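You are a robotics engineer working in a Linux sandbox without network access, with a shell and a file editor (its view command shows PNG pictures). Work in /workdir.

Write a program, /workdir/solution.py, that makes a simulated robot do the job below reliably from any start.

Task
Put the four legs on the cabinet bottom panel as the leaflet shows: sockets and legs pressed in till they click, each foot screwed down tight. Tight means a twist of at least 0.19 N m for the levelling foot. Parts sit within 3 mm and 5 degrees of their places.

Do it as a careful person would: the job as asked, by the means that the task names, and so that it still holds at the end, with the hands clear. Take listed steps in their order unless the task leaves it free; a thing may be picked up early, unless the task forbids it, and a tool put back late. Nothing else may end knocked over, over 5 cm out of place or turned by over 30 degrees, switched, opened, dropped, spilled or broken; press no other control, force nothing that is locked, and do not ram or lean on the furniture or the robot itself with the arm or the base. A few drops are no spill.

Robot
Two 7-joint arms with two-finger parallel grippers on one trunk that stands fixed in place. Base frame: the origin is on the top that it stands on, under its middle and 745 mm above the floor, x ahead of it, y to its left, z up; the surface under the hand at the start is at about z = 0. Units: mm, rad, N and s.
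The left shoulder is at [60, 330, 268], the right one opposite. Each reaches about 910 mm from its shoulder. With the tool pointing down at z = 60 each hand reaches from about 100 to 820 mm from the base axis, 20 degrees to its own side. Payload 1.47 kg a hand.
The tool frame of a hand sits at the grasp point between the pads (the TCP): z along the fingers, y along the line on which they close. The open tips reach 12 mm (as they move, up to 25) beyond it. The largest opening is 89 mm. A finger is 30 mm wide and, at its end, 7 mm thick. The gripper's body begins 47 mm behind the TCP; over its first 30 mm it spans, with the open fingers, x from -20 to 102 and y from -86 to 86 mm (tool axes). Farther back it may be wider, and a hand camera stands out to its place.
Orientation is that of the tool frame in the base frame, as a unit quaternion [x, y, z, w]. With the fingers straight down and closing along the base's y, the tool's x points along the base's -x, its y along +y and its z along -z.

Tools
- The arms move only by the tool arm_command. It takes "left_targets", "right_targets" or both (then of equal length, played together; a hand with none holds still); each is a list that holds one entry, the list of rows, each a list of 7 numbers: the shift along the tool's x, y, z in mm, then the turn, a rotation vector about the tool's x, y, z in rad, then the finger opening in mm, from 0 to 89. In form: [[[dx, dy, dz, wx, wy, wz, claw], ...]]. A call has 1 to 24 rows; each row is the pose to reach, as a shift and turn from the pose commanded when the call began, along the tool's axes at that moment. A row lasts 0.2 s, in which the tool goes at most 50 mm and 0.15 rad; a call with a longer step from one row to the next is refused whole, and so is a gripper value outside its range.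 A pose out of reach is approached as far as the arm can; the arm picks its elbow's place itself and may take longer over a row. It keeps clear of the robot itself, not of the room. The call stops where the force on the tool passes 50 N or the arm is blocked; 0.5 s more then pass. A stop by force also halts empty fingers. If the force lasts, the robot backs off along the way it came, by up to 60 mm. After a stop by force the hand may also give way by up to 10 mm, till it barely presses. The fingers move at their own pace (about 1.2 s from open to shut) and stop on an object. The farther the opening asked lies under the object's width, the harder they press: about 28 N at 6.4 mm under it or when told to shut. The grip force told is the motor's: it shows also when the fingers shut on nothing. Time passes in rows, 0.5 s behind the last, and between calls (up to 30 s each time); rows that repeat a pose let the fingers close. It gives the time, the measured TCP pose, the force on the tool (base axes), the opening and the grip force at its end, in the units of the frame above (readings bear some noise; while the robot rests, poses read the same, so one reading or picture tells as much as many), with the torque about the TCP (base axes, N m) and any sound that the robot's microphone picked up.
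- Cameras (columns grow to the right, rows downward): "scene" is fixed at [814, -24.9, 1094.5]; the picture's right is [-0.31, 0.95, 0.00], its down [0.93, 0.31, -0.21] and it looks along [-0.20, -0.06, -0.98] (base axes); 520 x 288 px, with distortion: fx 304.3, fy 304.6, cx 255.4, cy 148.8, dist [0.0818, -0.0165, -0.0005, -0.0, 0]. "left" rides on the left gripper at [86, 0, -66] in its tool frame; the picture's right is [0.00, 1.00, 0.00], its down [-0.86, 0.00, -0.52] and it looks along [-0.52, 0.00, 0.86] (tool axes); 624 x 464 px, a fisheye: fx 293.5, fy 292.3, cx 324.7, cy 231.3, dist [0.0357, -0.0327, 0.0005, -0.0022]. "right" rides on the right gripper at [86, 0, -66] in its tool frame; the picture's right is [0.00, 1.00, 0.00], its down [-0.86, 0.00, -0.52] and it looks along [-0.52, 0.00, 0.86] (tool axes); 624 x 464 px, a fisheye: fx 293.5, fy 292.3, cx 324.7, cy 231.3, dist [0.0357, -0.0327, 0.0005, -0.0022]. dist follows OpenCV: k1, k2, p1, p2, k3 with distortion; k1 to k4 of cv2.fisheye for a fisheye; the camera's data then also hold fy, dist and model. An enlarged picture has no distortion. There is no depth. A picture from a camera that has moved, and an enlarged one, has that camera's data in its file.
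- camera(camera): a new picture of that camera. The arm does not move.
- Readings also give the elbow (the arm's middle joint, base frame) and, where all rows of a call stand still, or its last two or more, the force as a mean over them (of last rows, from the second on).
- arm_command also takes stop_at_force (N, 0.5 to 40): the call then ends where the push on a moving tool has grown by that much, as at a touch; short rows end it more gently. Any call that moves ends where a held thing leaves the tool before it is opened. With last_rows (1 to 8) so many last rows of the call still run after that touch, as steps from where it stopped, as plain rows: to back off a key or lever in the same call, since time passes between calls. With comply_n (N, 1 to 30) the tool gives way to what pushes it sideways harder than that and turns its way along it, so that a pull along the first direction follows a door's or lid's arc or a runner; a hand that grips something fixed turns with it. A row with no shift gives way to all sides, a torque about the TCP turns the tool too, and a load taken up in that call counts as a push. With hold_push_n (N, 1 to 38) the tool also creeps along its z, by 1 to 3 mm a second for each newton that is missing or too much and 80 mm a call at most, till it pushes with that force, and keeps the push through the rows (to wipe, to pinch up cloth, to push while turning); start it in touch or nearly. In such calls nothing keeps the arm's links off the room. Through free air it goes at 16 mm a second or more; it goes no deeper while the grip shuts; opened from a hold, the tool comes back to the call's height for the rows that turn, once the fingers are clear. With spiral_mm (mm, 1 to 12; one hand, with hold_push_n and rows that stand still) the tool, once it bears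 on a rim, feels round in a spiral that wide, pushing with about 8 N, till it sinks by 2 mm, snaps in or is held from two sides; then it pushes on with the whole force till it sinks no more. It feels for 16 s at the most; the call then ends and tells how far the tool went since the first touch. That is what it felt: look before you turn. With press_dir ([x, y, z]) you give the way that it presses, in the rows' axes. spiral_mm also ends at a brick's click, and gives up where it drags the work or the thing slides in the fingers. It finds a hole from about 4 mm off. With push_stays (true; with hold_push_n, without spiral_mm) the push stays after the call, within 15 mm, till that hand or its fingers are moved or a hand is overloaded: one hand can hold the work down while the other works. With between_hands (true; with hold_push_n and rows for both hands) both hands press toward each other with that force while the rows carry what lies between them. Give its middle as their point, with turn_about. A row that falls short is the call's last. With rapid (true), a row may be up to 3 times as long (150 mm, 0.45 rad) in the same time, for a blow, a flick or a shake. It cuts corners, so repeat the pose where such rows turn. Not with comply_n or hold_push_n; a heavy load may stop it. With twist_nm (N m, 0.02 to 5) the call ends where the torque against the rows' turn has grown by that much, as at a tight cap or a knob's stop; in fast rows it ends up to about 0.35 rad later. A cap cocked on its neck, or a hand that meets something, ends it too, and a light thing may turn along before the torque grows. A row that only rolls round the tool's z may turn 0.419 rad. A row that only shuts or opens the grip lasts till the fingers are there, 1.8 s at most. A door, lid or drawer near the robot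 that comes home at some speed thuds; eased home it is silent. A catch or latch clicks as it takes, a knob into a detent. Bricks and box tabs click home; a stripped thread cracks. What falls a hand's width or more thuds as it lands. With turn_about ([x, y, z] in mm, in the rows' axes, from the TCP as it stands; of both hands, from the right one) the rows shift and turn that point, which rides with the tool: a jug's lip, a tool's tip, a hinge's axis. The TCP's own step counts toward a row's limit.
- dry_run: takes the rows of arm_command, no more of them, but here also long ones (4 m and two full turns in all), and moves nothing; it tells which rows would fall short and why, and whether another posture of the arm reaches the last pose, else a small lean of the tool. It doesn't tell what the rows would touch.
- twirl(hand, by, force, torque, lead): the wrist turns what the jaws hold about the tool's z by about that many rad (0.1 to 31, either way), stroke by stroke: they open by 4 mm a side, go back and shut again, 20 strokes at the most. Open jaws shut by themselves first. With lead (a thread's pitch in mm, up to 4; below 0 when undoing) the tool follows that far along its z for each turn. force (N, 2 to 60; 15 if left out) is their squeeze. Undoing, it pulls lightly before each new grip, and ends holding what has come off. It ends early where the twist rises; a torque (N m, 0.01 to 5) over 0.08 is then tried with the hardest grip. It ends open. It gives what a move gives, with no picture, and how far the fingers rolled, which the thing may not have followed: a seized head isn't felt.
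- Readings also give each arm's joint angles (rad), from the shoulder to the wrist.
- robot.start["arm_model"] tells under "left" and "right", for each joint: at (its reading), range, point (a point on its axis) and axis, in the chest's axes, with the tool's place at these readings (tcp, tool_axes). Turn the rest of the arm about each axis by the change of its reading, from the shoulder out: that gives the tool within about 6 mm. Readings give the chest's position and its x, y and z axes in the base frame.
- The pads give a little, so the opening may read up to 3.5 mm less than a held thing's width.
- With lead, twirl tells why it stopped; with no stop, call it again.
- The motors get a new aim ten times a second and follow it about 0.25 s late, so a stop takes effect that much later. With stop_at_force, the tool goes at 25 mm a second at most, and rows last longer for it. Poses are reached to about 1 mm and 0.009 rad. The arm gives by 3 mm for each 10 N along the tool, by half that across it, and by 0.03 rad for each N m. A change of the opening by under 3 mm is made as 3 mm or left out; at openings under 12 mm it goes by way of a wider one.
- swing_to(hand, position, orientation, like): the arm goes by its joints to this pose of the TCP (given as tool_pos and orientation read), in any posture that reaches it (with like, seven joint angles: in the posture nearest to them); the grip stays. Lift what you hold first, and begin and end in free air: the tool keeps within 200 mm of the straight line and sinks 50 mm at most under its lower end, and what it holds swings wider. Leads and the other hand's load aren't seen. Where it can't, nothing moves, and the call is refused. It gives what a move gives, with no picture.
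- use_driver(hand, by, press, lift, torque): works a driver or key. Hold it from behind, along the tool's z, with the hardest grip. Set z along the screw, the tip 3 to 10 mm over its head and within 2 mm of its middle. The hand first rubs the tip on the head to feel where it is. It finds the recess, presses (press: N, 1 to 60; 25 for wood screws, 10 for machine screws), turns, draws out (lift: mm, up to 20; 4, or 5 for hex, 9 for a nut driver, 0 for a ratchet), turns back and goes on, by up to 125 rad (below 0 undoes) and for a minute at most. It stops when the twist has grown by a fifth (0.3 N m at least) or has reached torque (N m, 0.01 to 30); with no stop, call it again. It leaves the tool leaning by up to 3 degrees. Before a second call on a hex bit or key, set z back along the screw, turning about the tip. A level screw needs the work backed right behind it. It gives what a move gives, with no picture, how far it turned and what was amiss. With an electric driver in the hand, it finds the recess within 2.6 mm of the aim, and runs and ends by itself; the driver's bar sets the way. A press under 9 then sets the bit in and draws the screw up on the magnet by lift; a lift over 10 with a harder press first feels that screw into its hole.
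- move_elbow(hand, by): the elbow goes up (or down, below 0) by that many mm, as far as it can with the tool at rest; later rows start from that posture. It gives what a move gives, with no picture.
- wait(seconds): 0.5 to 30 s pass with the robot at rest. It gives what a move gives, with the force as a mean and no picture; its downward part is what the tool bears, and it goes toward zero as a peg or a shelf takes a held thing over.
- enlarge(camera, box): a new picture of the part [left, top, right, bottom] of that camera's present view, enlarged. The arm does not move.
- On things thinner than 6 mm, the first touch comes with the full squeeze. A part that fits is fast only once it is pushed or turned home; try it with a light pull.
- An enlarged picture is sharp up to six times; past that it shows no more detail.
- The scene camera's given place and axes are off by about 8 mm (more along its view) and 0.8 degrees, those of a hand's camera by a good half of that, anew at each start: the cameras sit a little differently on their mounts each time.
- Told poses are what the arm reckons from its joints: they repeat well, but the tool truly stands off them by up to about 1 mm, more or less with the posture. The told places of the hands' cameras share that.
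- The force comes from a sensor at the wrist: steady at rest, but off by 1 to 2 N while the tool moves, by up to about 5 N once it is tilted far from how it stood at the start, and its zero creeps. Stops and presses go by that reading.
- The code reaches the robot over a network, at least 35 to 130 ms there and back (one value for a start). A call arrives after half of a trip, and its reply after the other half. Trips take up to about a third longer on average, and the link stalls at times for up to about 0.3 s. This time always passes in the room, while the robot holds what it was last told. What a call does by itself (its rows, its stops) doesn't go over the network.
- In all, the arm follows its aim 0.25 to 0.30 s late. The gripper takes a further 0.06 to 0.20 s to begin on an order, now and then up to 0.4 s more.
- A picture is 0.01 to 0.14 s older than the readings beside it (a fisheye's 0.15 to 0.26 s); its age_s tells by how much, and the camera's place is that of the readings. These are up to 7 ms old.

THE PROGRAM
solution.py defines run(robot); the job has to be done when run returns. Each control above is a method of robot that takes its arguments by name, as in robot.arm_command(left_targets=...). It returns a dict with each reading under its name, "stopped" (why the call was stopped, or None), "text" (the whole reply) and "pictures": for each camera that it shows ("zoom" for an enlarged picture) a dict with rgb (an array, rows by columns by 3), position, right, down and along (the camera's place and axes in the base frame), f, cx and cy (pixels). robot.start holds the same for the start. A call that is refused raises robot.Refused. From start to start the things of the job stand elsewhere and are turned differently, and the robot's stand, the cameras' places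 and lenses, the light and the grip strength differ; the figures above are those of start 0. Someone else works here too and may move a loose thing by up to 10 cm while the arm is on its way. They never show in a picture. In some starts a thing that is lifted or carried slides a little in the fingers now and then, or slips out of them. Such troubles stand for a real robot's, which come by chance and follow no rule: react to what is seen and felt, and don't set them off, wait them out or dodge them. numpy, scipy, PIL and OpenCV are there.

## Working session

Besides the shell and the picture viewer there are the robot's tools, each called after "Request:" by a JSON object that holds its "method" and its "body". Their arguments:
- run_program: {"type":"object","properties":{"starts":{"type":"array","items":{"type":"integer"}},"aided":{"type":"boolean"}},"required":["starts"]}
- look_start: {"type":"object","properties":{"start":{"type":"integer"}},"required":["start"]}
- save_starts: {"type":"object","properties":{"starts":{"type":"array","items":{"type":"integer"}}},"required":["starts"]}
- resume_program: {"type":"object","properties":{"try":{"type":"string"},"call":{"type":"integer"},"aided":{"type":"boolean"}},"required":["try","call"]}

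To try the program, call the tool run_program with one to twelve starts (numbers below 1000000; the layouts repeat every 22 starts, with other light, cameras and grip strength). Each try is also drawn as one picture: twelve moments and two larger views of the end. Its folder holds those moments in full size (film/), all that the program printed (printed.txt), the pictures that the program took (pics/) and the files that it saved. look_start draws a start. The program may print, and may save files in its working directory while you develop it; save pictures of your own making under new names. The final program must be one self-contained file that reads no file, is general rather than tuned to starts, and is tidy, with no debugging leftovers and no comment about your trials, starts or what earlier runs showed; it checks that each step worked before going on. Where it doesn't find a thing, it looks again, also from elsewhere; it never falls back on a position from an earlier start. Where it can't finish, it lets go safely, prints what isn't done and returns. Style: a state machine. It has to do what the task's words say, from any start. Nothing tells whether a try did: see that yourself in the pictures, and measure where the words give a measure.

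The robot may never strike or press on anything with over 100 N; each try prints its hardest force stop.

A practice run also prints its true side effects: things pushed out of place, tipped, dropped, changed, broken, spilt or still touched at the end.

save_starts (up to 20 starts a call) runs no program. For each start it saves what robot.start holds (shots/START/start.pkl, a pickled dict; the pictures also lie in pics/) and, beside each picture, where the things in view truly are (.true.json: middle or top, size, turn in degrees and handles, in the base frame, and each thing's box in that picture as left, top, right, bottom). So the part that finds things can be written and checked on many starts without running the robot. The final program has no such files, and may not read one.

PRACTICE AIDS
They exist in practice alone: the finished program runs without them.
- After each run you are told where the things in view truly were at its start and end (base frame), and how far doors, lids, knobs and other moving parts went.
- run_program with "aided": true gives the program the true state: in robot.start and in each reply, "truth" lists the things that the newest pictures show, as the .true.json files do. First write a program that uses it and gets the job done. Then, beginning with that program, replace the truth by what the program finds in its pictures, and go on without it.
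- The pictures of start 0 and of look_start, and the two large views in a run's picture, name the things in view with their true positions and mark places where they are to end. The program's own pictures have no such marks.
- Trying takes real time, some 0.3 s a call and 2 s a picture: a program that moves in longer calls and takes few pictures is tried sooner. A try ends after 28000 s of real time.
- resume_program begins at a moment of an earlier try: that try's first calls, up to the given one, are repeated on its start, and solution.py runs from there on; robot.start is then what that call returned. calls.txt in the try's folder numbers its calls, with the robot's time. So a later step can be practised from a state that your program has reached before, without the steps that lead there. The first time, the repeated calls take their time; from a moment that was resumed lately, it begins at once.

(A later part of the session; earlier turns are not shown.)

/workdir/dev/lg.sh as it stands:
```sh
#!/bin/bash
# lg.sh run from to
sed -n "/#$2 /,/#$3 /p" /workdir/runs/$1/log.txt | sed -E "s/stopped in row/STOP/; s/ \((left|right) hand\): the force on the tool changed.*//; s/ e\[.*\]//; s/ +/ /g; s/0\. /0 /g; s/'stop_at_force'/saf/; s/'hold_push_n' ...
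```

Request:
{"method": "run_program", "body": {"starts": [46,47,53,49,50,51,52,48,54,55], "aided": true}}

```text
start 46: the program ran to its end; ended at 811 s after 569 calls; force stops 0; side effects: none; picture: runs/050_start46/film.png
truly, at the start (base frame, mm): leg socket middle [580.0, -471.0, 31.0], turned 90.0 degrees; cabinet leg middle [390.0, -471.0, 59.0], turned 90.0 degrees; levelling foot middle [485.0, -471.0, 27.0], turned 90.0 degrees; leg socket middle [580.0, -379.0, 31.0], turned 90.0 degrees; cabinet leg middle [390.0, -379.0, 59.0], turned 90.0 degrees; levelling foot middle [485.0, -379.0, 27.0], turned 90.0 degrees; leg socket middle [580.0, 229.0, 31.0], turned 90.0 degrees; cabinet leg middle [390.0, 229.0, 59.0], turned 90.0 degrees; levelling foot middle [485.0, 229.0, 27.0], turned 90.0 degrees; leg socket middle [580.0, 321.0, 31.0], turned 90.0 degrees; cabinet leg middle [390.0, 321.0, 59.0], turned 90.0 degrees; levelling foot middle [485.0, 321.0, 27.0], turned 90.0 degrees; cabinet base leaflet middle [201.0, -48.0, 133.0], turned 85.0 degrees; cabinet bottom panel middle [485.0, -75.0, 9.0], turned 90.0 degrees; leg holder middle [485.0, -425.0, 11.0], turned 90.0 degrees; leg holder middle [485.0, 275.0, 11.0], turned 90.0 degrees
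truly, at the end (base frame, mm): leg socket middle [405.0, -245.0, 27.0], turned 90.0 degrees; cabinet leg middle [405.0, -245.0, 79.0], turned 90.0 degrees; levelling foot middle [405.0, -245.0, 129.0], turned 102.0 degrees; leg socket middle [565.0, -245.0, 27.0], turned 90.0 degrees; cabinet leg middle [565.0, -245.0, 79.0], turned 90.0 degrees; levelling foot middle [565.0, -245.0, 129.0], turned 101.0 degrees; leg socket middle [565.0, 95.0, 27.0], turned 90.0 degrees; cabinet leg middle [565.0, 95.0, 79.0], turned 90.0 degrees; levelling foot middle [565.0, 95.0, 129.0], turned 101.0 degrees; leg socket middle [405.0, 95.0, 27.0], turned 90.0 degrees; cabinet leg middle [405.0, 95.0, 79.0], turned 90.0 degrees; levelling foot middle [405.0, 95.0, 129.0], turned 101.0 degrees; leg holder middle [485.0, -425.0, 11.0], turned 90.0 degrees; leg holder middle [485.0, 275.0, 11.0], turned 90.0 degrees
truly, parts that move: vice handle turns from 0 (shut) to 4900 (open) degrees: 0 at the start, 0 to 0 on the way, 0 at the end
calls 569 looks 100

start 47: the program ran to its end; ended at 819 s after 587 calls; force stops 0; side effects: none; picture: runs/050_start47/film.png
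truly, at the start (base frame, mm): leg socket middle [580.0, -471.0, 31.0], turned 90.0 degrees; cabinet leg middle [390.0, -471.0, 59.0], turned 90.0 degrees; levelling foot middle [485.0, -471.0, 27.0], turned 90.0 degrees; leg socket middle [580.0, -379.0, 31.0], turned 90.0 degrees; cabinet leg middle [390.0, -379.0, 59.0], turned 90.0 degrees; levelling foot middle [485.0, -379.0, 27.0], turned 90.0 degrees; leg socket middle [580.0, 229.0, 31.0], turned 90.0 degrees; cabinet leg middle [390.0, 229.0, 59.0], turned 90.0 degrees; levelling foot middle [485.0, 229.0, 27.0], turned 90.0 degrees; leg socket middle [580.0, 321.0, 31.0], turned 90.0 degrees; cabinet leg middle [390.0, 321.0, 59.0], turned 90.0 degrees; levelling foot middle [485.0, 321.0, 27.0], turned 90.0 degrees; leg holder middle [485.0, -425.0, 11.0], turned 90.0 degrees; cabinet bottom panel middle [485.0, -75.0, 9.0], turned 90.0 degrees; cabinet base leaflet middle [196.0, -58.0, 133.0], turned 85.0 degrees; leg holder middle [485.0, 275.0, 11.0], turned 90.0 degrees
truly, at the end (base frame, mm): leg socket middle [405.0, -245.0, 27.0], turned 90.0 degrees; cabinet leg middle [405.0, -245.0, 79.0], turned 88.0 degrees; levelling foot middle [405.0, -245.0, 129.0], turned 95.0 degrees; leg socket middle [565.0, -246.0, 27.0], turned 90.0 degrees; cabinet leg middle [565.0, -245.0, 79.0], turned 90.0 degrees; levelling foot middle [565.0, -245.0, 129.0], turned 99.0 degrees; leg socket middle [565.0, 94.0, 27.0], turned 90.0 degrees; cabinet leg middle [565.0, 95.0, 79.0], turned 90.0 degrees; levelling foot middle [565.0, 95.0, 129.0], turned 101.0 degrees; leg socket middle [405.0, 95.0, 27.0], turned 90.0 degrees; cabinet leg middle [404.0, 95.0, 79.0], turned 80.0 degrees; levelling foot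 middle [404.0, 95.0, 129.0], turned 96.0 degrees; leg holder middle [485.0, -425.0, 11.0], turned 90.0 degrees; leg holder middle [485.0, 274.0, 11.0], turned 90.0 degrees
truly, parts that move: vice handle turns from 0 (shut) to 4900 (open) degrees: 0 at the start, 0 to 0 on the way, 0 at the end
held moved the near right socket # 138 [-0.43 -0.8   0.34] [-7.47  0.    0.  ] 0.8
heard pop tighten the near left foot # 385
heard pop tighten the near right foot # 564
calls 587 looks 111

start 53: the program ran to its end; ended at 737 s after 528 calls; force stops 0; side effects: none; picture: runs/050_start53/film.png
truly, at the start (base frame, mm): leg socket middle [580.0, -471.0, 31.0], turned 90.0 degrees; cabinet leg middle [390.0, -471.0, 59.0], turned 90.0 degrees; levelling foot middle [485.0, -471.0, 27.0], turned 90.0 degrees; leg socket middle [580.0, -379.0, 31.0], turned 90.0 degrees; cabinet leg middle [390.0, -379.0, 59.0], turned 90.0 degrees; levelling foot middle [485.0, -379.0, 27.0], turned 90.0 degrees; leg socket middle [585.0, 235.0, 31.0], turned 89.0 degrees; cabinet leg middle [395.0, 238.0, 59.0], turned 89.0 degrees; levelling foot middle [490.0, 237.0, 27.0], turned 89.0 degrees; leg socket middle [586.0, 327.0, 31.0], turned 89.0 degrees; cabinet leg middle [396.0, 330.0, 59.0], turned 89.0 degrees; levelling foot middle [491.0, 329.0, 27.0], turned 89.0 degrees; cabinet bottom panel middle [485.0, -75.0, 9.0], turned 90.0 degrees; cabinet base leaflet middle [183.0, -50.0, 133.0], turned 87.0 degrees; leg holder middle [485.0, -425.0, 11.0], turned 90.0 degrees; leg holder middle [490.0, 283.0, 11.0], turned 89.0 degrees
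truly, at the end (base frame, mm): leg socket middle [405.0, -245.0, 27.0], turned 90.0 degrees; cabinet leg middle [405.0, -245.0, 79.0], turned 90.0 degrees; levelling foot middle [405.0, -245.0, 129.0], turned 103.0 degrees; leg socket middle [565.0, -245.0, 27.0], turned 90.0 degrees; cabinet leg middle [565.0, -245.0, 79.0], turned 86.0 degrees; levelling foot middle [565.0, -245.0, 129.0], turned 101.0 degrees; leg socket middle [565.0, 94.0, 27.0], turned 90.0 degrees; cabinet leg middle [565.0, 95.0, 79.0], turned 90.0 degrees; levelling foot middle [565.0, 95.0, 129.0], turned 107.0 degrees; leg socket middle [405.0, 94.0, 27.0], turned 90.0 degrees; cabinet leg middle [405.0, 95.0, 79.0], turned 90.0 degrees; levelling foot middle [405.0, 95.0, 129.0], turned 101.0 degrees; leg holder middle [485.0, -425.0, 11.0], turned 90.0 degrees; leg holder middle [490.0, 283.0, 11.0], turned 89.0 degrees
truly, parts that move: vice handle turns from 0 (shut) to 4900 (open) degrees: 0 at the start, 0 to 0 on the way, 0 at the end
calls 528 looks 96

start 49: the program ran to its end; ended at 740 s after 530 calls; force stops 0; side effects: none; picture: runs/050_start49/film.png
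truly, at the start (base frame, mm): leg socket middle [580.0, -471.0, 31.0], turned 90.0 degrees; cabinet leg middle [390.0, -471.0, 59.0], turned 90.0 degrees; levelling foot middle [485.0, -471.0, 27.0], turned 90.0 degrees; leg socket middle [580.0, -379.0, 31.0], turned 90.0 degrees; cabinet leg middle [390.0, -379.0, 59.0], turned 90.0 degrees; levelling foot middle [485.0, -379.0, 27.0], turned 90.0 degrees; leg socket middle [556.0, 238.0, 31.0], turned 87.0 degrees; cabinet leg middle [366.0, 248.0, 59.0], turned 87.0 degrees; levelling foot middle [461.0, 243.0, 27.0], turned 87.0 degrees; leg socket middle [560.0, 330.0, 31.0], turned 87.0 degrees; cabinet leg middle [371.0, 340.0, 59.0], turned 87.0 degrees; levelling foot middle [465.0, 335.0, 27.0], turned 87.0 degrees; leg holder middle [485.0, -425.0, 11.0], turned 90.0 degrees; leg holder middle [463.0, 289.0, 11.0], turned 87.0 degrees; cabinet bottom panel middle [485.0, -75.0, 9.0], turned 90.0 degrees; cabinet base leaflet middle [189.0, -37.0, 133.0], turned 91.0 degrees
truly, at the end (base frame, mm): leg socket middle [405.0, -245.0, 27.0], turned 90.0 degrees; cabinet leg middle [405.0, -245.0, 79.0], turned 90.0 degrees; levelling foot middle [405.0, -245.0, 129.0], turned 99.0 degrees; leg socket middle [565.0, -245.0, 27.0], turned 90.0 degrees; cabinet leg middle [565.0, -245.0, 79.0], turned 90.0 degrees; levelling foot middle [565.0, -245.0, 129.0], turned 99.0 degrees; leg socket middle [565.0, 94.0, 27.0], turned 90.0 degrees; cabinet leg middle [565.0, 95.0, 79.0], turned 90.0 degrees; levelling foot middle [565.0, 95.0, 129.0], turned 101.0 degrees; leg socket middle [405.0, 95.0, 27.0], turned 90.0 degrees; cabinet leg middle [405.0, 95.0, 79.0], turned 90.0 degrees; levelling foot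 middle [405.0, 95.0, 129.0], turned 97.0 degrees; leg holder middle [485.0, -425.0, 11.0], turned 90.0 degrees; leg holder middle [463.0, 289.0, 11.0], turned 87.0 degrees
truly, parts that move: vice handle turns from 0 (shut) to 4900 (open) degrees: 0 at the start, 0 to 0 on the way, 0 at the end
heard pop screw the far left foot # 288
calls 530 looks 88

start 50: the program ran to its end; ended at 793 s after 567 calls; force stops 0; side effects: none; picture: runs/050_start50/film.png
truly, at the start (base frame, mm): leg socket middle [589.0, -478.0, 31.0], turned 96.0 degrees; cabinet leg middle [400.0, -496.0, 59.0], turned 96.0 degrees; levelling foot middle [494.0, -487.0, 27.0], turned 96.0 degrees; leg socket middle [580.0, -386.0, 31.0], turned 96.0 degrees; cabinet leg middle [391.0, -405.0, 59.0], turned 96.0 degrees; levelling foot middle [485.0, -396.0, 27.0], turned 96.0 degrees; leg socket middle [577.0, 233.0, 31.0], turned 87.0 degrees; cabinet leg middle [387.0, 244.0, 59.0], turned 87.0 degrees; levelling foot middle [482.0, 238.0, 27.0], turned 87.0 degrees; leg socket middle [582.0, 325.0, 31.0], turned 87.0 degrees; cabinet leg middle [392.0, 336.0, 59.0], turned 87.0 degrees; levelling foot middle [487.0, 330.0, 27.0], turned 87.0 degrees; cabinet bottom panel middle [485.0, -75.0, 9.0], turned 90.0 degrees; cabinet base leaflet middle [193.0, -24.0, 133.0], turned 81.0 degrees; leg holder middle [490.0, -441.0, 11.0], turned 96.0 degrees; leg holder middle [485.0, 284.0, 11.0], turned 87.0 degrees
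truly, at the end (base frame, mm): leg socket middle [405.0, -245.0, 27.0], turned 90.0 degrees; cabinet leg middle [405.0, -245.0, 79.0], turned 90.0 degrees; levelling foot middle [405.0, -245.0, 129.0], turned 99.0 degrees; leg socket middle [565.0, -245.0, 27.0], turned 90.0 degrees; cabinet leg middle [565.0, -245.0, 79.0], turned 88.0 degrees; levelling foot middle [565.0, -245.0, 129.0], turned 98.0 degrees; leg socket middle [565.0, 95.0, 27.0], turned 90.0 degrees; cabinet leg middle [565.0, 95.0, 79.0], turned 90.0 degrees; levelling foot middle [565.0, 95.0, 129.0], turned 102.0 degrees; leg socket middle [405.0, 95.0, 27.0], turned 90.0 degrees; cabinet leg middle [405.0, 95.0, 79.0], turned 90.0 degrees; levelling foot middle [405.0, 95.0, 129.0], turned 101.0 degrees; leg holder middle [485.0, 284.0, 11.0], turned 87.0 degrees; leg holder middle [490.0, -441.0, 11.0], turned 96.0 degrees
truly, parts that move: vice handle turns from 0 (shut) to 4900 (open) degrees: 0 at the start, 0 to 0 on the way, 0 at the end
heard pop tighten the far right foot # 447
heard pop tighten the near right foot # 532
calls 567 looks 93

start 51: the program ran to its end; ended at 780 s after 560 calls; force stops 0; side effects: none; picture: runs/050_start51/film.png
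truly, at the start (base frame, mm): leg socket middle [587.0, -473.0, 31.0], turned 91.0 degrees; cabinet leg middle [397.0, -476.0, 59.0], turned 91.0 degrees; levelling foot middle [492.0, -475.0, 27.0], turned 91.0 degrees; leg socket middle [585.0, -381.0, 31.0], turned 91.0 degrees; cabinet leg middle [395.0, -384.0, 59.0], turned 91.0 degrees; levelling foot middle [490.0, -383.0, 27.0], turned 91.0 degrees; leg socket middle [569.0, 237.0, 31.0], turned 89.0 degrees; cabinet leg middle [379.0, 242.0, 59.0], turned 89.0 degrees; levelling foot middle [474.0, 240.0, 27.0], turned 89.0 degrees; leg socket middle [571.0, 329.0, 31.0], turned 89.0 degrees; cabinet leg middle [381.0, 334.0, 59.0], turned 89.0 degrees; levelling foot middle [476.0, 331.0, 27.0], turned 89.0 degrees; leg holder middle [475.0, 286.0, 11.0], turned 89.0 degrees; cabinet bottom panel middle [485.0, -75.0, 9.0], turned 90.0 degrees; leg holder middle [491.0, -429.0, 11.0], turned 91.0 degrees; cabinet base leaflet middle [182.0, -46.0, 133.0], turned 92.0 degrees
truly, at the end (base frame, mm): leg socket middle [404.0, -245.0, 27.0], turned 90.0 degrees; cabinet leg middle [404.0, -245.0, 79.0], turned 90.0 degrees; levelling foot middle [404.0, -245.0, 129.0], turned 100.0 degrees; leg socket middle [564.0, -245.0, 27.0], turned 90.0 degrees; cabinet leg middle [564.0, -245.0, 79.0], turned 90.0 degrees; levelling foot middle [564.0, -245.0, 129.0], turned 99.0 degrees; leg socket middle [564.0, 95.0, 27.0], turned 90.0 degrees; cabinet leg middle [564.0, 95.0, 79.0], turned 90.0 degrees; levelling foot middle [564.0, 95.0, 129.0], turned 98.0 degrees; leg socket middle [404.0, 95.0, 27.0], turned 90.0 degrees; cabinet leg middle [404.0, 95.0, 79.0], turned 90.0 degrees; levelling foot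 middle [404.0, 95.0, 129.0], turned 101.0 degrees; leg holder middle [491.0, -429.0, 11.0], turned 91.0 degrees; leg holder middle [475.0, 286.0, 11.0], turned 89.0 degrees
truly, parts that move: vice handle turns from 0 (shut) to 4900 (open) degrees: 0 at the start, 0 to 0 on the way, 0 at the end
calls 560 looks 94

start 52: the program ran to its end; ended at 775 s after 529 calls; force stops 0; side effects: none; picture: runs/050_start52/film.png
truly, at the start (base frame, mm): leg socket middle [582.0, -595.0, 31.0], turned 84.0 degrees; cabinet leg middle [393.0, -575.0, 59.0], turned 84.0 degrees; levelling foot middle [487.0, -585.0, 27.0], turned 84.0 degrees; leg socket middle [591.0, -504.0, 31.0], turned 84.0 degrees; cabinet leg middle [403.0, -484.0, 59.0], turned 84.0 degrees; levelling foot middle [497.0, -494.0, 27.0], turned 84.0 degrees; leg socket middle [578.0, 134.0, 31.0], turned 86.0 degrees; cabinet leg middle [388.0, 148.0, 59.0], turned 86.0 degrees; levelling foot middle [483.0, 141.0, 27.0], turned 86.0 degrees; leg socket middle [584.0, 226.0, 31.0], turned 86.0 degrees; cabinet leg middle [395.0, 239.0, 59.0], turned 86.0 degrees; levelling foot middle [489.0, 233.0, 27.0], turned 86.0 degrees; cabinet base leaflet middle [196.0, -52.0, 133.0], turned 89.0 degrees; cabinet bottom panel middle [485.0, -175.0, 9.0], turned 90.0 degrees; leg holder middle [486.0, 187.0, 11.0], turned 86.0 degrees; leg holder middle [492.0, -540.0, 11.0], turned 84.0 degrees
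truly, at the end (base frame, mm): leg socket middle [405.0, -346.0, 27.0], turned 90.0 degrees; cabinet leg middle [405.0, -345.0, 79.0], turned 90.0 degrees; levelling foot middle [405.0, -345.0, 129.0], turned 101.0 degrees; leg socket middle [565.0, -346.0, 27.0], turned 90.0 degrees; cabinet leg middle [565.0, -345.0, 79.0], turned 83.0 degrees; levelling foot middle [565.0, -345.0, 129.0], turned 101.0 degrees; leg socket middle [565.0, -6.0, 27.0], turned 90.0 degrees; cabinet leg middle [565.0, -5.0, 79.0], turned 90.0 degrees; levelling foot middle [565.0, -5.0, 129.0], turned 101.0 degrees; leg socket middle [405.0, -6.0, 27.0], turned 90.0 degrees; cabinet leg middle [405.0, -5.0, 79.0], turned 90.0 degrees; levelling foot middle [405.0, -5.0, 129.0], turned 101.0 degrees; leg holder middle [492.0, -540.0, 11.0], turned 84.0 degrees; leg holder middle [486.0, 187.0, 11.0], turned 86.0 degrees; cabinet base leaflet middle [200.0, -53.0, 133.0], turned 90.0 degrees
held moved the near left socket # 89 [-0.61  0.16  0.29] [6.93 0.   0.  ] 0.84
calls 529 looks 88

start 48: the program ran to its end; ended at 796 s after 567 calls; force stops 0; side effects: none; picture: runs/050_start48/film.png
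truly, at the start (base frame, mm): leg socket middle [580.0, -471.0, 31.0], turned 90.0 degrees; cabinet leg middle [390.0, -471.0, 59.0], turned 90.0 degrees; levelling foot middle [485.0, -471.0, 27.0], turned 90.0 degrees; leg socket middle [580.0, -379.0, 31.0], turned 90.0 degrees; cabinet leg middle [390.0, -379.0, 59.0], turned 90.0 degrees; levelling foot middle [485.0, -379.0, 27.0], turned 90.0 degrees; leg socket middle [573.0, 243.0, 31.0], turned 91.0 degrees; cabinet leg middle [383.0, 240.0, 59.0], turned 91.0 degrees; levelling foot middle [478.0, 241.0, 27.0], turned 91.0 degrees; leg socket middle [572.0, 335.0, 31.0], turned 91.0 degrees; cabinet leg middle [382.0, 332.0, 59.0], turned 91.0 degrees; levelling foot middle [477.0, 333.0, 27.0], turned 91.0 degrees; cabinet bottom panel middle [485.0, -75.0, 9.0], turned 90.0 degrees; leg holder middle [477.0, 287.0, 11.0], turned 91.0 degrees; cabinet base leaflet middle [192.0, -38.0, 133.0], turned 87.0 degrees; leg holder middle [485.0, -425.0, 11.0], turned 90.0 degrees
truly, at the end (base frame, mm): leg socket middle [405.0, -245.0, 27.0], turned 90.0 degrees; cabinet leg middle [405.0, -245.0, 79.0], turned 90.0 degrees; levelling foot middle [405.0, -245.0, 129.0], turned 105.0 degrees; leg socket middle [565.0, -245.0, 27.0], turned 90.0 degrees; cabinet leg middle [565.0, -245.0, 79.0], turned 90.0 degrees; levelling foot middle [565.0, -245.0, 129.0], turned 99.0 degrees; leg socket middle [565.0, 95.0, 27.0], turned 90.0 degrees; cabinet leg middle [565.0, 95.0, 79.0], turned 90.0 degrees; levelling foot middle [565.0, 95.0, 129.0], turned 100.0 degrees; leg socket middle [405.0, 95.0, 27.0], turned 90.0 degrees; cabinet leg middle [405.0, 95.0, 79.0], turned 95.0 degrees; levelling foot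 middle [405.0, 95.0, 129.0], turned 98.0 degrees; leg holder middle [477.0, 287.0, 11.0], turned 91.0 degrees; leg holder middle [485.0, -425.0, 11.0], turned 90.0 degrees
truly, parts that move: vice handle turns from 0 (shut) to 4900 (open) degrees: 0 at the start, 0 to 0 on the way, 0 at the end
  in set_foot # 414
At the far right foot: its stud doesn't go in
calls 567 looks 99

start 54: the program ran to its end; ended at 804 s after 549 calls; force stops 0; side effects: none; picture: runs/050_start54/film.png
truly, at the start (base frame, mm): leg socket middle [580.0, -471.0, 31.0], turned 90.0 degrees; cabinet leg middle [390.0, -471.0, 59.0], turned 90.0 degrees; levelling foot middle [485.0, -471.0, 27.0], turned 90.0 degrees; leg socket middle [580.0, -379.0, 31.0], turned 90.0 degrees; cabinet leg middle [390.0, -379.0, 59.0], turned 90.0 degrees; levelling foot middle [485.0, -379.0, 27.0], turned 90.0 degrees; leg socket middle [566.0, 232.0, 31.0], turned 90.0 degrees; cabinet leg middle [376.0, 233.0, 59.0], turned 90.0 degrees; levelling foot middle [471.0, 232.0, 27.0], turned 90.0 degrees; leg socket middle [567.0, 324.0, 31.0], turned 90.0 degrees; cabinet leg middle [377.0, 325.0, 59.0], turned 90.0 degrees; levelling foot middle [472.0, 324.0, 27.0], turned 90.0 degrees; cabinet bottom panel middle [485.0, -75.0, 9.0], turned 90.0 degrees; cabinet base leaflet middle [186.0, -41.0, 133.0], turned 95.0 degrees; leg holder middle [485.0, -425.0, 11.0], turned 90.0 degrees; leg holder middle [472.0, 278.0, 11.0], turned 90.0 degrees
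truly, at the end (base frame, mm): leg socket middle [405.0, -245.0, 27.0], turned 90.0 degrees; cabinet leg middle [405.0, -245.0, 79.0], turned 90.0 degrees; levelling foot middle [405.0, -245.0, 129.0], turned 106.0 degrees; leg socket middle [565.0, -245.0, 27.0], turned 90.0 degrees; cabinet leg middle [565.0, -245.0, 79.0], turned 90.0 degrees; levelling foot middle [565.0, -245.0, 129.0], turned 100.0 degrees; leg socket middle [565.0, 95.0, 27.0], turned 90.0 degrees; cabinet leg middle [565.0, 95.0, 79.0], turned 90.0 degrees; levelling foot middle [565.0, 95.0, 129.0], turned 101.0 degrees; leg socket middle [405.0, 95.0, 27.0], turned 90.0 degrees; cabinet leg middle [405.0, 95.0, 79.0], turned 90.0 degrees; levelling foot middle [405.0, 95.0, 129.0], turned 98.0 degrees; leg holder middle [485.0, -425.0, 11.0], turned 90.0 degrees; leg holder middle [472.0, 278.0, 11.0], turned 90.0 degrees
truly, parts that move: vice handle turns from 0 (shut) to 4900 (open) degrees: 0 at the start, 0 to 0 on the way, 0 at the end
held moved the near left socket # 87 [ 0.42 -0.31  0.49] [-6.65  0.    0.  ] 0.79
calls 549 looks 94

start 55: the program ran to its end; ended at 789 s after 545 calls; force stops 0; side effects: none; picture: runs/050_start55/film.png
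truly, at the start (base frame, mm): leg socket middle [580.0, -371.0, 31.0], turned 90.0 degrees; cabinet leg middle [390.0, -371.0, 59.0], turned 90.0 degrees; levelling foot middle [485.0, -371.0, 27.0], turned 90.0 degrees; leg socket middle [580.0, -279.0, 31.0], turned 90.0 degrees; cabinet leg middle [390.0, -279.0, 59.0], turned 90.0 degrees; levelling foot middle [485.0, -279.0, 27.0], turned 90.0 degrees; leg socket middle [558.0, 332.0, 31.0], turned 85.0 degrees; cabinet leg middle [369.0, 347.0, 59.0], turned 85.0 degrees; levelling foot middle [464.0, 339.0, 27.0], turned 85.0 degrees; leg socket middle [566.0, 423.0, 31.0], turned 85.0 degrees; cabinet leg middle [376.0, 439.0, 59.0], turned 85.0 degrees; levelling foot middle [471.0, 431.0, 27.0], turned 85.0 degrees; leg holder middle [467.0, 385.0, 11.0], turned 85.0 degrees; cabinet base leaflet middle [190.0, -16.0, 133.0], turned 80.0 degrees; cabinet bottom panel middle [485.0, 25.0, 9.0], turned 90.0 degrees; leg holder middle [485.0, -325.0, 11.0], turned 90.0 degrees
truly, at the end (base frame, mm): leg socket middle [404.0, -145.0, 27.0], turned 90.0 degrees; cabinet leg middle [404.0, -145.0, 79.0], turned 90.0 degrees; levelling foot middle [404.0, -145.0, 129.0], turned 101.0 degrees; leg socket middle [564.0, -145.0, 27.0], turned 90.0 degrees; cabinet leg middle [564.0, -145.0, 79.0], turned 90.0 degrees; levelling foot middle [564.0, -145.0, 129.0], turned 100.0 degrees; leg socket middle [564.0, 195.0, 27.0], turned 90.0 degrees; cabinet leg middle [564.0, 195.0, 79.0], turned 90.0 degrees; levelling foot middle [564.0, 195.0, 129.0], turned 98.0 degrees; leg socket middle [404.0, 195.0, 27.0], turned 90.0 degrees; cabinet leg middle [404.0, 195.0, 79.0], turned 90.0 degrees; levelling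 foot middle [404.0, 195.0, 129.0], turned 99.0 degrees; leg holder middle [485.0, -325.0, 11.0], turned 90.0 degrees; leg holder middle [467.0, 385.0, 11.0], turned 85.0 degrees
calls 545 looks 91
```

```bash
cd /workdir; dev/lg.sh 050_start47 378 400 170; echo ------; dev/lg.sh 050_start47 556 575 170; echo -----;  dev/lg.sh 050_start49 283 292 170
```

```text
 #378 look 77 left [('leg socket', [405.0, 95.0, 27.0], 90.0, 0), ('cabinet leg', [405.0, 95.0, 79.0], 83.0, 0), ('levelling foot', [405.0, 95.0, 129.0], 110.0, 0)]
 off centre 0.73
 locate ['FOOT'] [404.84 94.01 149.81] [0 0 0.] moved [ 0.35 0.07 -0.44] share 0.93
 #379 526.5 l n4 [ 0.09 0.58 0 0 0 0 68. ] -> [404.6, 93.9, 149.1] tilt[ 2 -2] F[-0.3, -0.3, -0.5] T[0.04, -0.03, 0.0] g68.4 j7 0.57 
 #380 look 78 left [('leg socket', [405.0, 95.0, 27.0], 90.0, 0), ('cabinet leg', [405.0, 95.0, 79.0], 83.0, 0), ('levelling foot', [405.0, 95.0, 129.0], 110.0, 0)]
 off centre -0.65
 locate ['FOOT'] [404.8 93.9 149.83] [0 0 0.] moved [ 0.3 -0.04 -0.42] share 0.89
 #381 528.0 l n4 [ 0.12 -0.52 0 0 0 0 68. ] -> [404.5, 94.0, 149.0] tilt[ 2 -2] F[-0.7, -0.5, -0.6] T[0.08, -0.09, 0.01] g68.4 j7 0.57 
 #382 529.5 l n2 [ 0 0 0 0 0 0 60.] -> [405.2, 95.0, 149.0] tilt[ 2 -2] F[-0.7, -0.7, -0.7] T[0.12, -0.1, 0.0] g60.5 j7 0.57 
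 #383 530.5 l n2 [ 0 0 0 0 0 0 57.] -> [405.2, 95.0, 149.0] tilt[ 2 -2] F[-0.5, -0.8, -0.6] T[0.13, -0.05, 0.0] g57.2 j7 0.57 
 #384 532.4 l n2 [0 0 0 0 0 0 0.] -> [405.2, 94.9, 149.3] tilt[ 2 -4] F[-0.5, -0.9, -0.6] T[0.11, -0.08, 0.0] g55.6 j7 0.57 
 #385 533.2 l n1 [0 0 0 0 0 0.05 0 ] -> [405.1, 94.8, 148.9] tilt[-2 -2] F[0.0, -0.8, -0.6] T[-0.06, -0.17, 0.0] g55.6 j7 0.52 HEARD pop
 #386 534.9 l n2 [ 0 0 0 0 0 0 75.3] -> [405.1, 94.8, 148.9] tilt[-2 -2] F[-0.7, -0.3, -0.5] T[0.04, -0.1, 0.0] g75.2 j7 0.52 HEARD snap
 #387 535.9 l n2 [ -0.06 0.07 -33.35 0 0 0 75.3 ] -> [404.5, 94.8, 182.6] tilt[-2 -2] F[-0.4, -0.7, -0.8] T[0.11, -0.04, 0.0] g75.2 j7 0.50 
TIGHTEN the near left foot
 #388 536.9 l n2 [ 0.02 0.28 2.35 0 0 -0.05 68. ] -> [404.5, 94.0, 180.4] tilt[0 2] F[-0.4, -0.1, -0.4] T[0.01, -0.04, 0.0] g68.0 j7 0.55 
 #389 539.1 l n8 [ 0 0.06 31.15 0 0 0 68. ] {saf: 3} -> [404.6, 94.2, 148.8] tilt[0 2] F[-0.4, 0.3, -0.4] T[-0.04, -0.05, 0.01] g68.0 j7 0.57 
 #390 540.1 l n2 [ 0 0 0 0 0 0 68.] -> [404.6, 94.3, 149.1] tilt[2 2] F[-0.6, 0.1, -0.6] T[-0.01, -0.07, 0.01] g68.0 j7 0.57 
 #391 look 79 left [('leg socket', [405.0, 95.0, 27.0], 90.0, 0), ('cabinet leg', [404.0, 95.0, 79.0], 80.0, 0), ('levelling foot', [404.0, 95.0, 129.0], 107.0, 0)]
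 off centre -0.31
 locate ['FOOT'] [404.59 93.71 149.53] [0 0 0.] moved [ 0.09 -0.24 -0.72] share 0.91
 #392 541.7 l n4 [-0 -0.25 0 0 0 0 68. ] -> [404.7, 94.1, 148.9] tilt[2 2] F[-0.7, -0.2, -0.7] T[0.04, -0.09, 0.0] g68.0 j7 0.57 
 #393 look 80 left [('leg socket', [405.0, 95.0, 27.0], 90.0, 0), ('cabinet leg', [404.0, 95.0, 79.0], 80.0, 0), ('levelling foot', [404.0, 95.0, 129.0], 107.0, 0)]
 off centre -0.51
 locate ['FOOT'] [404.58 93.6 149.54] [0 0 0.] moved [ 0.08 -0.34 -0.71] share 0.90
 #394 543.2 l n4 [-0.07 -0.41 0 0 0 0 68. ] -> [404.5, 94.0, 148.6] tilt[2 2] F[-0.6, -0.3, -0.6] T[0.04, -0.07, 0.01] g68.0 j7 0.57 
 #395 look 81 left [('leg socket', [405.0, 95.0, 27.0], 90.0, 0), ('cabinet leg', [404.0, 95.0, 79.0], 80.0, 0), ('levelling foot', [404.0, 95.0, 129.0], 107.0, 0)]
 off centre -0.56
 locate ['FOOT'] [404.57 93.65 149.46] [0 0 0.] moved [ 0.07 -0.29 -0.79] share 0.86
 #396 544.8 l n4 [ 0.05 -0.45 0 0 0 0 68. ] -> [404.6, 95.3, 148.8] tilt[2 2] F[-0.3, -0.3, -0.7] T[0.05, -0.03, 0.01] g68.0 j7 0.57 
 #397 look 82 left [('leg socket', [405.0, 95.0, 27.0], 90.0, 0), ('cabinet leg', [404.0, 95.0, 79.0], 80.0, 0), ('levelling foot', [404.0, 95.0, 129.0], 107.0, 0)]
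 off centre 0.63
 locate ['FOOT'] [404.44 93.87 149.67] [0 0 0.] moved [-0.06 -0.07 -0.58] share 0.89
 #398 546.3 l n4 [-0.09 0.51 0 0 0 0 68. ] -> [404.7, 95.3, 148.7] tilt[0 2] F[-0.8, 0.0, -0.8] T[0.0, -0.1, 0.0] g68.0 j7 0.57 
 #399 look 83 left [('leg socket', [405.0, 95.0, 27.0], 90.0, 0), ('cabinet leg', [404.0, 95.0, 79.0], 80.0, 0), ('levelling foot', [404.0, 95.0, 129.0], 107.0, 0)]
 off centre 0.59
 locate ['FOOT'] [404.44 93.93 149.57] [0 0 0.] moved [-0.05 -0.02 -0.68] share 0.91
 #400 547.8 l n4 [-0.15 0.47 0 0 0 0 68. ] -> [404.2, 94.3, 148.8] tilt[0 2] F[-0.5, 0.0, -0.4] T[0.01, -0.07, 0.01] g68.0 j7 0.57 
------
 #556 look 105 right [('leg socket', [405.0, -245.0, 27.0], 90.0, 0), ('cabinet leg', [405.0, -245.0, 79.0], 90.0, 0), ('levelling foot', [405.0, -245.0, 129.0], 106.0, 0
 off centre -0.64
 locate ['FOOT'] [ 404.59 -245.2 150.41] [0 0 0.] moved [0.04 0.32 0.16] share 0.75
 #557 787.6 r n4 [ 0.24 -0.51 0 0 0 0 68. ] -> [404.5, -244.6, 149.1] tilt[0 4] F[0.5, 0.6, -0.8] T[-0.07, 0.06, 0.01] g68.4 j7 0.21 
 #558 look 106 right [('leg socket', [405.0, -245.0, 27.0], 90.0, 0), ('cabinet leg', [405.0, -245.0, 79.0], 90.0, 0), ('levelling foot', [405.0, -245.0, 129.0], 106.0, 0
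 off centre 0.22
 locate ['FOOT'] [ 404.81 -245.19 150.47] [0 0 0.] moved [0.25 0.34 0.22] share 0.74
 #559 789.1 r n4 [ 0.18 0.18 0 0 0 0 68. ] -> [404.7, -245.0, 149.0] tilt[0 4] F[0.7, 0.9, -0.7] T[-0.12, 0.08, 0.0] g68.4 j7 0.20 
 #560 look 107 right [('leg socket', [405.0, -245.0, 27.0], 90.0, 0), ('cabinet leg', [405.0, -245.0, 79.0], 90.0, 0), ('levelling foot', [405.0, -245.0, 129.0], 106.0, 0
 off centre -0.02
 locate ['FOOT'] [ 404.73 -245.32 150.41] [0 0 0.] moved [0.18 0.21 0.16] share 0.75
 #561 790.7 r n2 [ 0 0 0 0 0 0 60.] -> [404.7, -244.9, 149.0] tilt[0 4] F[0.7, 0.8, -0.8] T[-0.1, 0.08, 0.0] g60.5 j7 0.20 
 #562 791.7 r n2 [ 0 0 0 0 0 0 57.] -> [404.7, -244.9, 148.9] tilt[0 4] F[0.9, 0.8, -0.8] T[-0.11, 0.1, 0.0] g57.2 j7 0.20 
 #563 793.3 r n2 [0 0 0 0 0 0 0.] -> [404.6, -244.7, 149.3] tilt[2 6] F[2.2, 3.4, -0.8] T[-0.12, 0.09, -0.05] g55.3 j7 0.20 
 #564 794.1 r n1 [0 0 0 0 0 0.05 0 ] -> [404.3, -245.1, 149.1] tilt[4 6] F[1.4, 1.7, -0.7] T[0.01, 0.05, 0.0] g55.3 j7 0.25 HEARD pop
 #565 795.5 r n2 [ 0 0 0 0 0 0 75.3] -> [404.4, -245.1, 149.0] tilt[-2 -2] F[0.8, 0.7, -0.7] T[-0.1, 0.09, -0.01] g74.9 j7 0.26 HEARD snap
 #566 796.6 r n2 [ -0.06 0.07 -33.25 0 0 0 75.3 ] -> [404.9, -245.6, 182.6] tilt[0 0] F[0.7, 0.7, -0.7] T[-0.1, 0.07, 0.0] g74.9 j7 0.25 
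TIGHTEN the near right foot
 #567 797.9 r n1 [ 0 0 0 0 0 -0.05 68. ] -> [404.8, -245.2, 182.6] tilt[-2 -2] F[0.8, 0.9, -0.9] T[-0.12, 0.09, 0.0] g68.0 j7 0.20 
 #568 798.9 r n2 [-0.25 0.27 2.35 0 0 0 68. ] -> [404.3, -246.1, 180.6] tilt[-2 -2] F[1.0, 0.6, -0.7] T[-0.07, 0.12, 0.0] g68.0 j7 0.20 
 #569 801.1 r n8 [ 0.06 -0.06 31.35 0 0 0 68. ] {saf: 3} -> [404.4, -245.6, 148.4] tilt[-2 -2] F[0.6, 0.7, -0.5] T[-0.1, 0.07, 0.0] g68.0 j7 0.21 
 #570 802.2 r n2 [ 0 0 0 0 0 0 68.] -> [404.4, -245.6, 148.7] tilt[-2 -2] F[0.6, 0.8, -0.6] T[-0.11, 0.07, 0.0] g68.0 j7 0.21 
 #571 look 108 right [('leg socket', [405.0, -245.0, 27.0], 90.0, 0), ('cabinet leg', [405.0, -245.0, 79.0], 88.0, 0), ('levelling foot', [405.0, -245.0, 129.0], 103.0, 0
 off centre -0.32
 locate ['FOOT'] [ 404.38 -245.51 149.96] [0 0 0.] moved [-0.17 0.01 -0.29] share 0.72
 #572 803.7 r n4 [-0.01 -0.26 0 0 0 0 68. ] -> [404.3, -245.4, 148.5] tilt[-2 -2] F[0.9, 0.7, -0.7] T[-0.08, 0.11, 0.0] g68.0 j7 0.21 
 #573 look 109 right [('leg socket', [405.0, -245.0, 27.0], 90.0, 0), ('cabinet leg', [405.0, -245.0, 79.0], 88.0, 0), ('levelling foot', [405.0, -245.0, 129.0], 103.0, 0
 off centre -0.19
 locate ['FOOT'] [ 404.24 -245.46 149.88] [0 0 0.] moved [-0.32 0.06 -0.37] share 0.74
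 #574 805.3 r n2 [ 0 0 0 0 0 0 60.] -> [404.3, -245.4, 148.4] tilt[-2 -2] F[0.9, 0.6, -0.7] T[-0.08, 0.11, 0.0] g59.9 j7 0.21 
 #575 806.3 r n2 [ 0 0 0 0 0 0 57.] -> [404.3, -245.4, 148.4] tilt[-2 -2] F[0.7, 0.6, -0.8] T[-0.07, 0.08, 0.0] g56.9 j7 0.21 
-----
 #283 375.5 l n12 [ 0 0 0 0 0 4.7 38. ] {push: np.float64(2.3000000000000003)} -> [565.6, 94.7, 175.3] tilt[0 0] F[-0.3, -0.1, 2.2] T[-0.01, 0.05, -0.04] g38.4 j7 -2.35 
 #284 376.5 l n2 [ 0 0 -7. 0 0 0 38.] -> [565.5, 95.2, 181.4] tilt[0 0] F[0.2, 0.1, -0.2] T[-0.01, 0.03, -0.01] g38.4 j7 -2.35 
 #285 379.4 l n12 [ 0 0 0 0 0 -4.7 38. ] -> [565.4, 94.8, 181.4] tilt[ 2 -1] F[0.2, 0.0, -0.5] T[0.0, 0.03, -0.01] g38.4 j7 2.18 
 #286 380.4 l n2 [ 0.31 -0.25 1.6 0 0 0 38. ] -> [565.4, 94.9, 179.4] tilt[ 2 -1] F[0.3, 0.2, -0.7] T[-0.03, 0.05, -0.01] g38.4 j7 2.17 
 #287 382.5 l n8 [ 0.01 -0.01 7.1 0 0 0 38. ] {saf: 1.5} -> [565.5, 94.9, 175.4] tilt[ 2 -1] F[-0.4, 0.6, -0.2] T[-0.06, 0.01, -0.01] g38.4 j7 2.17 STOP 7
 #288 385.0 l n9 [ 0 0 0 0 0 3.37 38. ] {push: np.float64(1.9000000000000001)} -> [565.2, 95.5, 173.9] tilt[ 0 -6] F[-0.5, -0.5, 3.1] T[-0.05, 0.17, 0.01] g38.4 j7 -1.09 
 #289 386.0 l n2 [ 0.04 -0 -7. 0 0 0 38. ] -> [564.8, 95.4, 179.1] tilt[ 0 -6] F[0.4, 0.4, -1.0] T[-0.04, 0.06, -0.02] g38.4 j7 -1.09 HEARD snap
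TIGHTEN the far left foot
 #290 387.6 l n5 [ 0 0 0 0 0 -1.62 68. ] -> [565.6, 94.9, 179.7] tilt[ 4 -4] F[0.5, 0.1, -0.8] T[-0.01, 0.09, -0.01] g68.5 j7 0.48 
 #291 389.8 l n8 [-0.12 -0.12 30.45 0 0 0 68. ] {saf: 3} -> [565.1, 95.0, 149.4] tilt[ 4 -4] F[0.2, 0.3, -0.5] T[-0.03, 0.04, -0.01] g68.5 j7 0.48 
 #292 390.7 l n2 [ 0 0 0 0 0 0 68.] -> [565.1, 95.1, 149.7] tilt[ 4 -4] F[0.1, 0.2, -0.7] T[-0.01, 0.03, -0.01] g68.5 j7 0.48 
```

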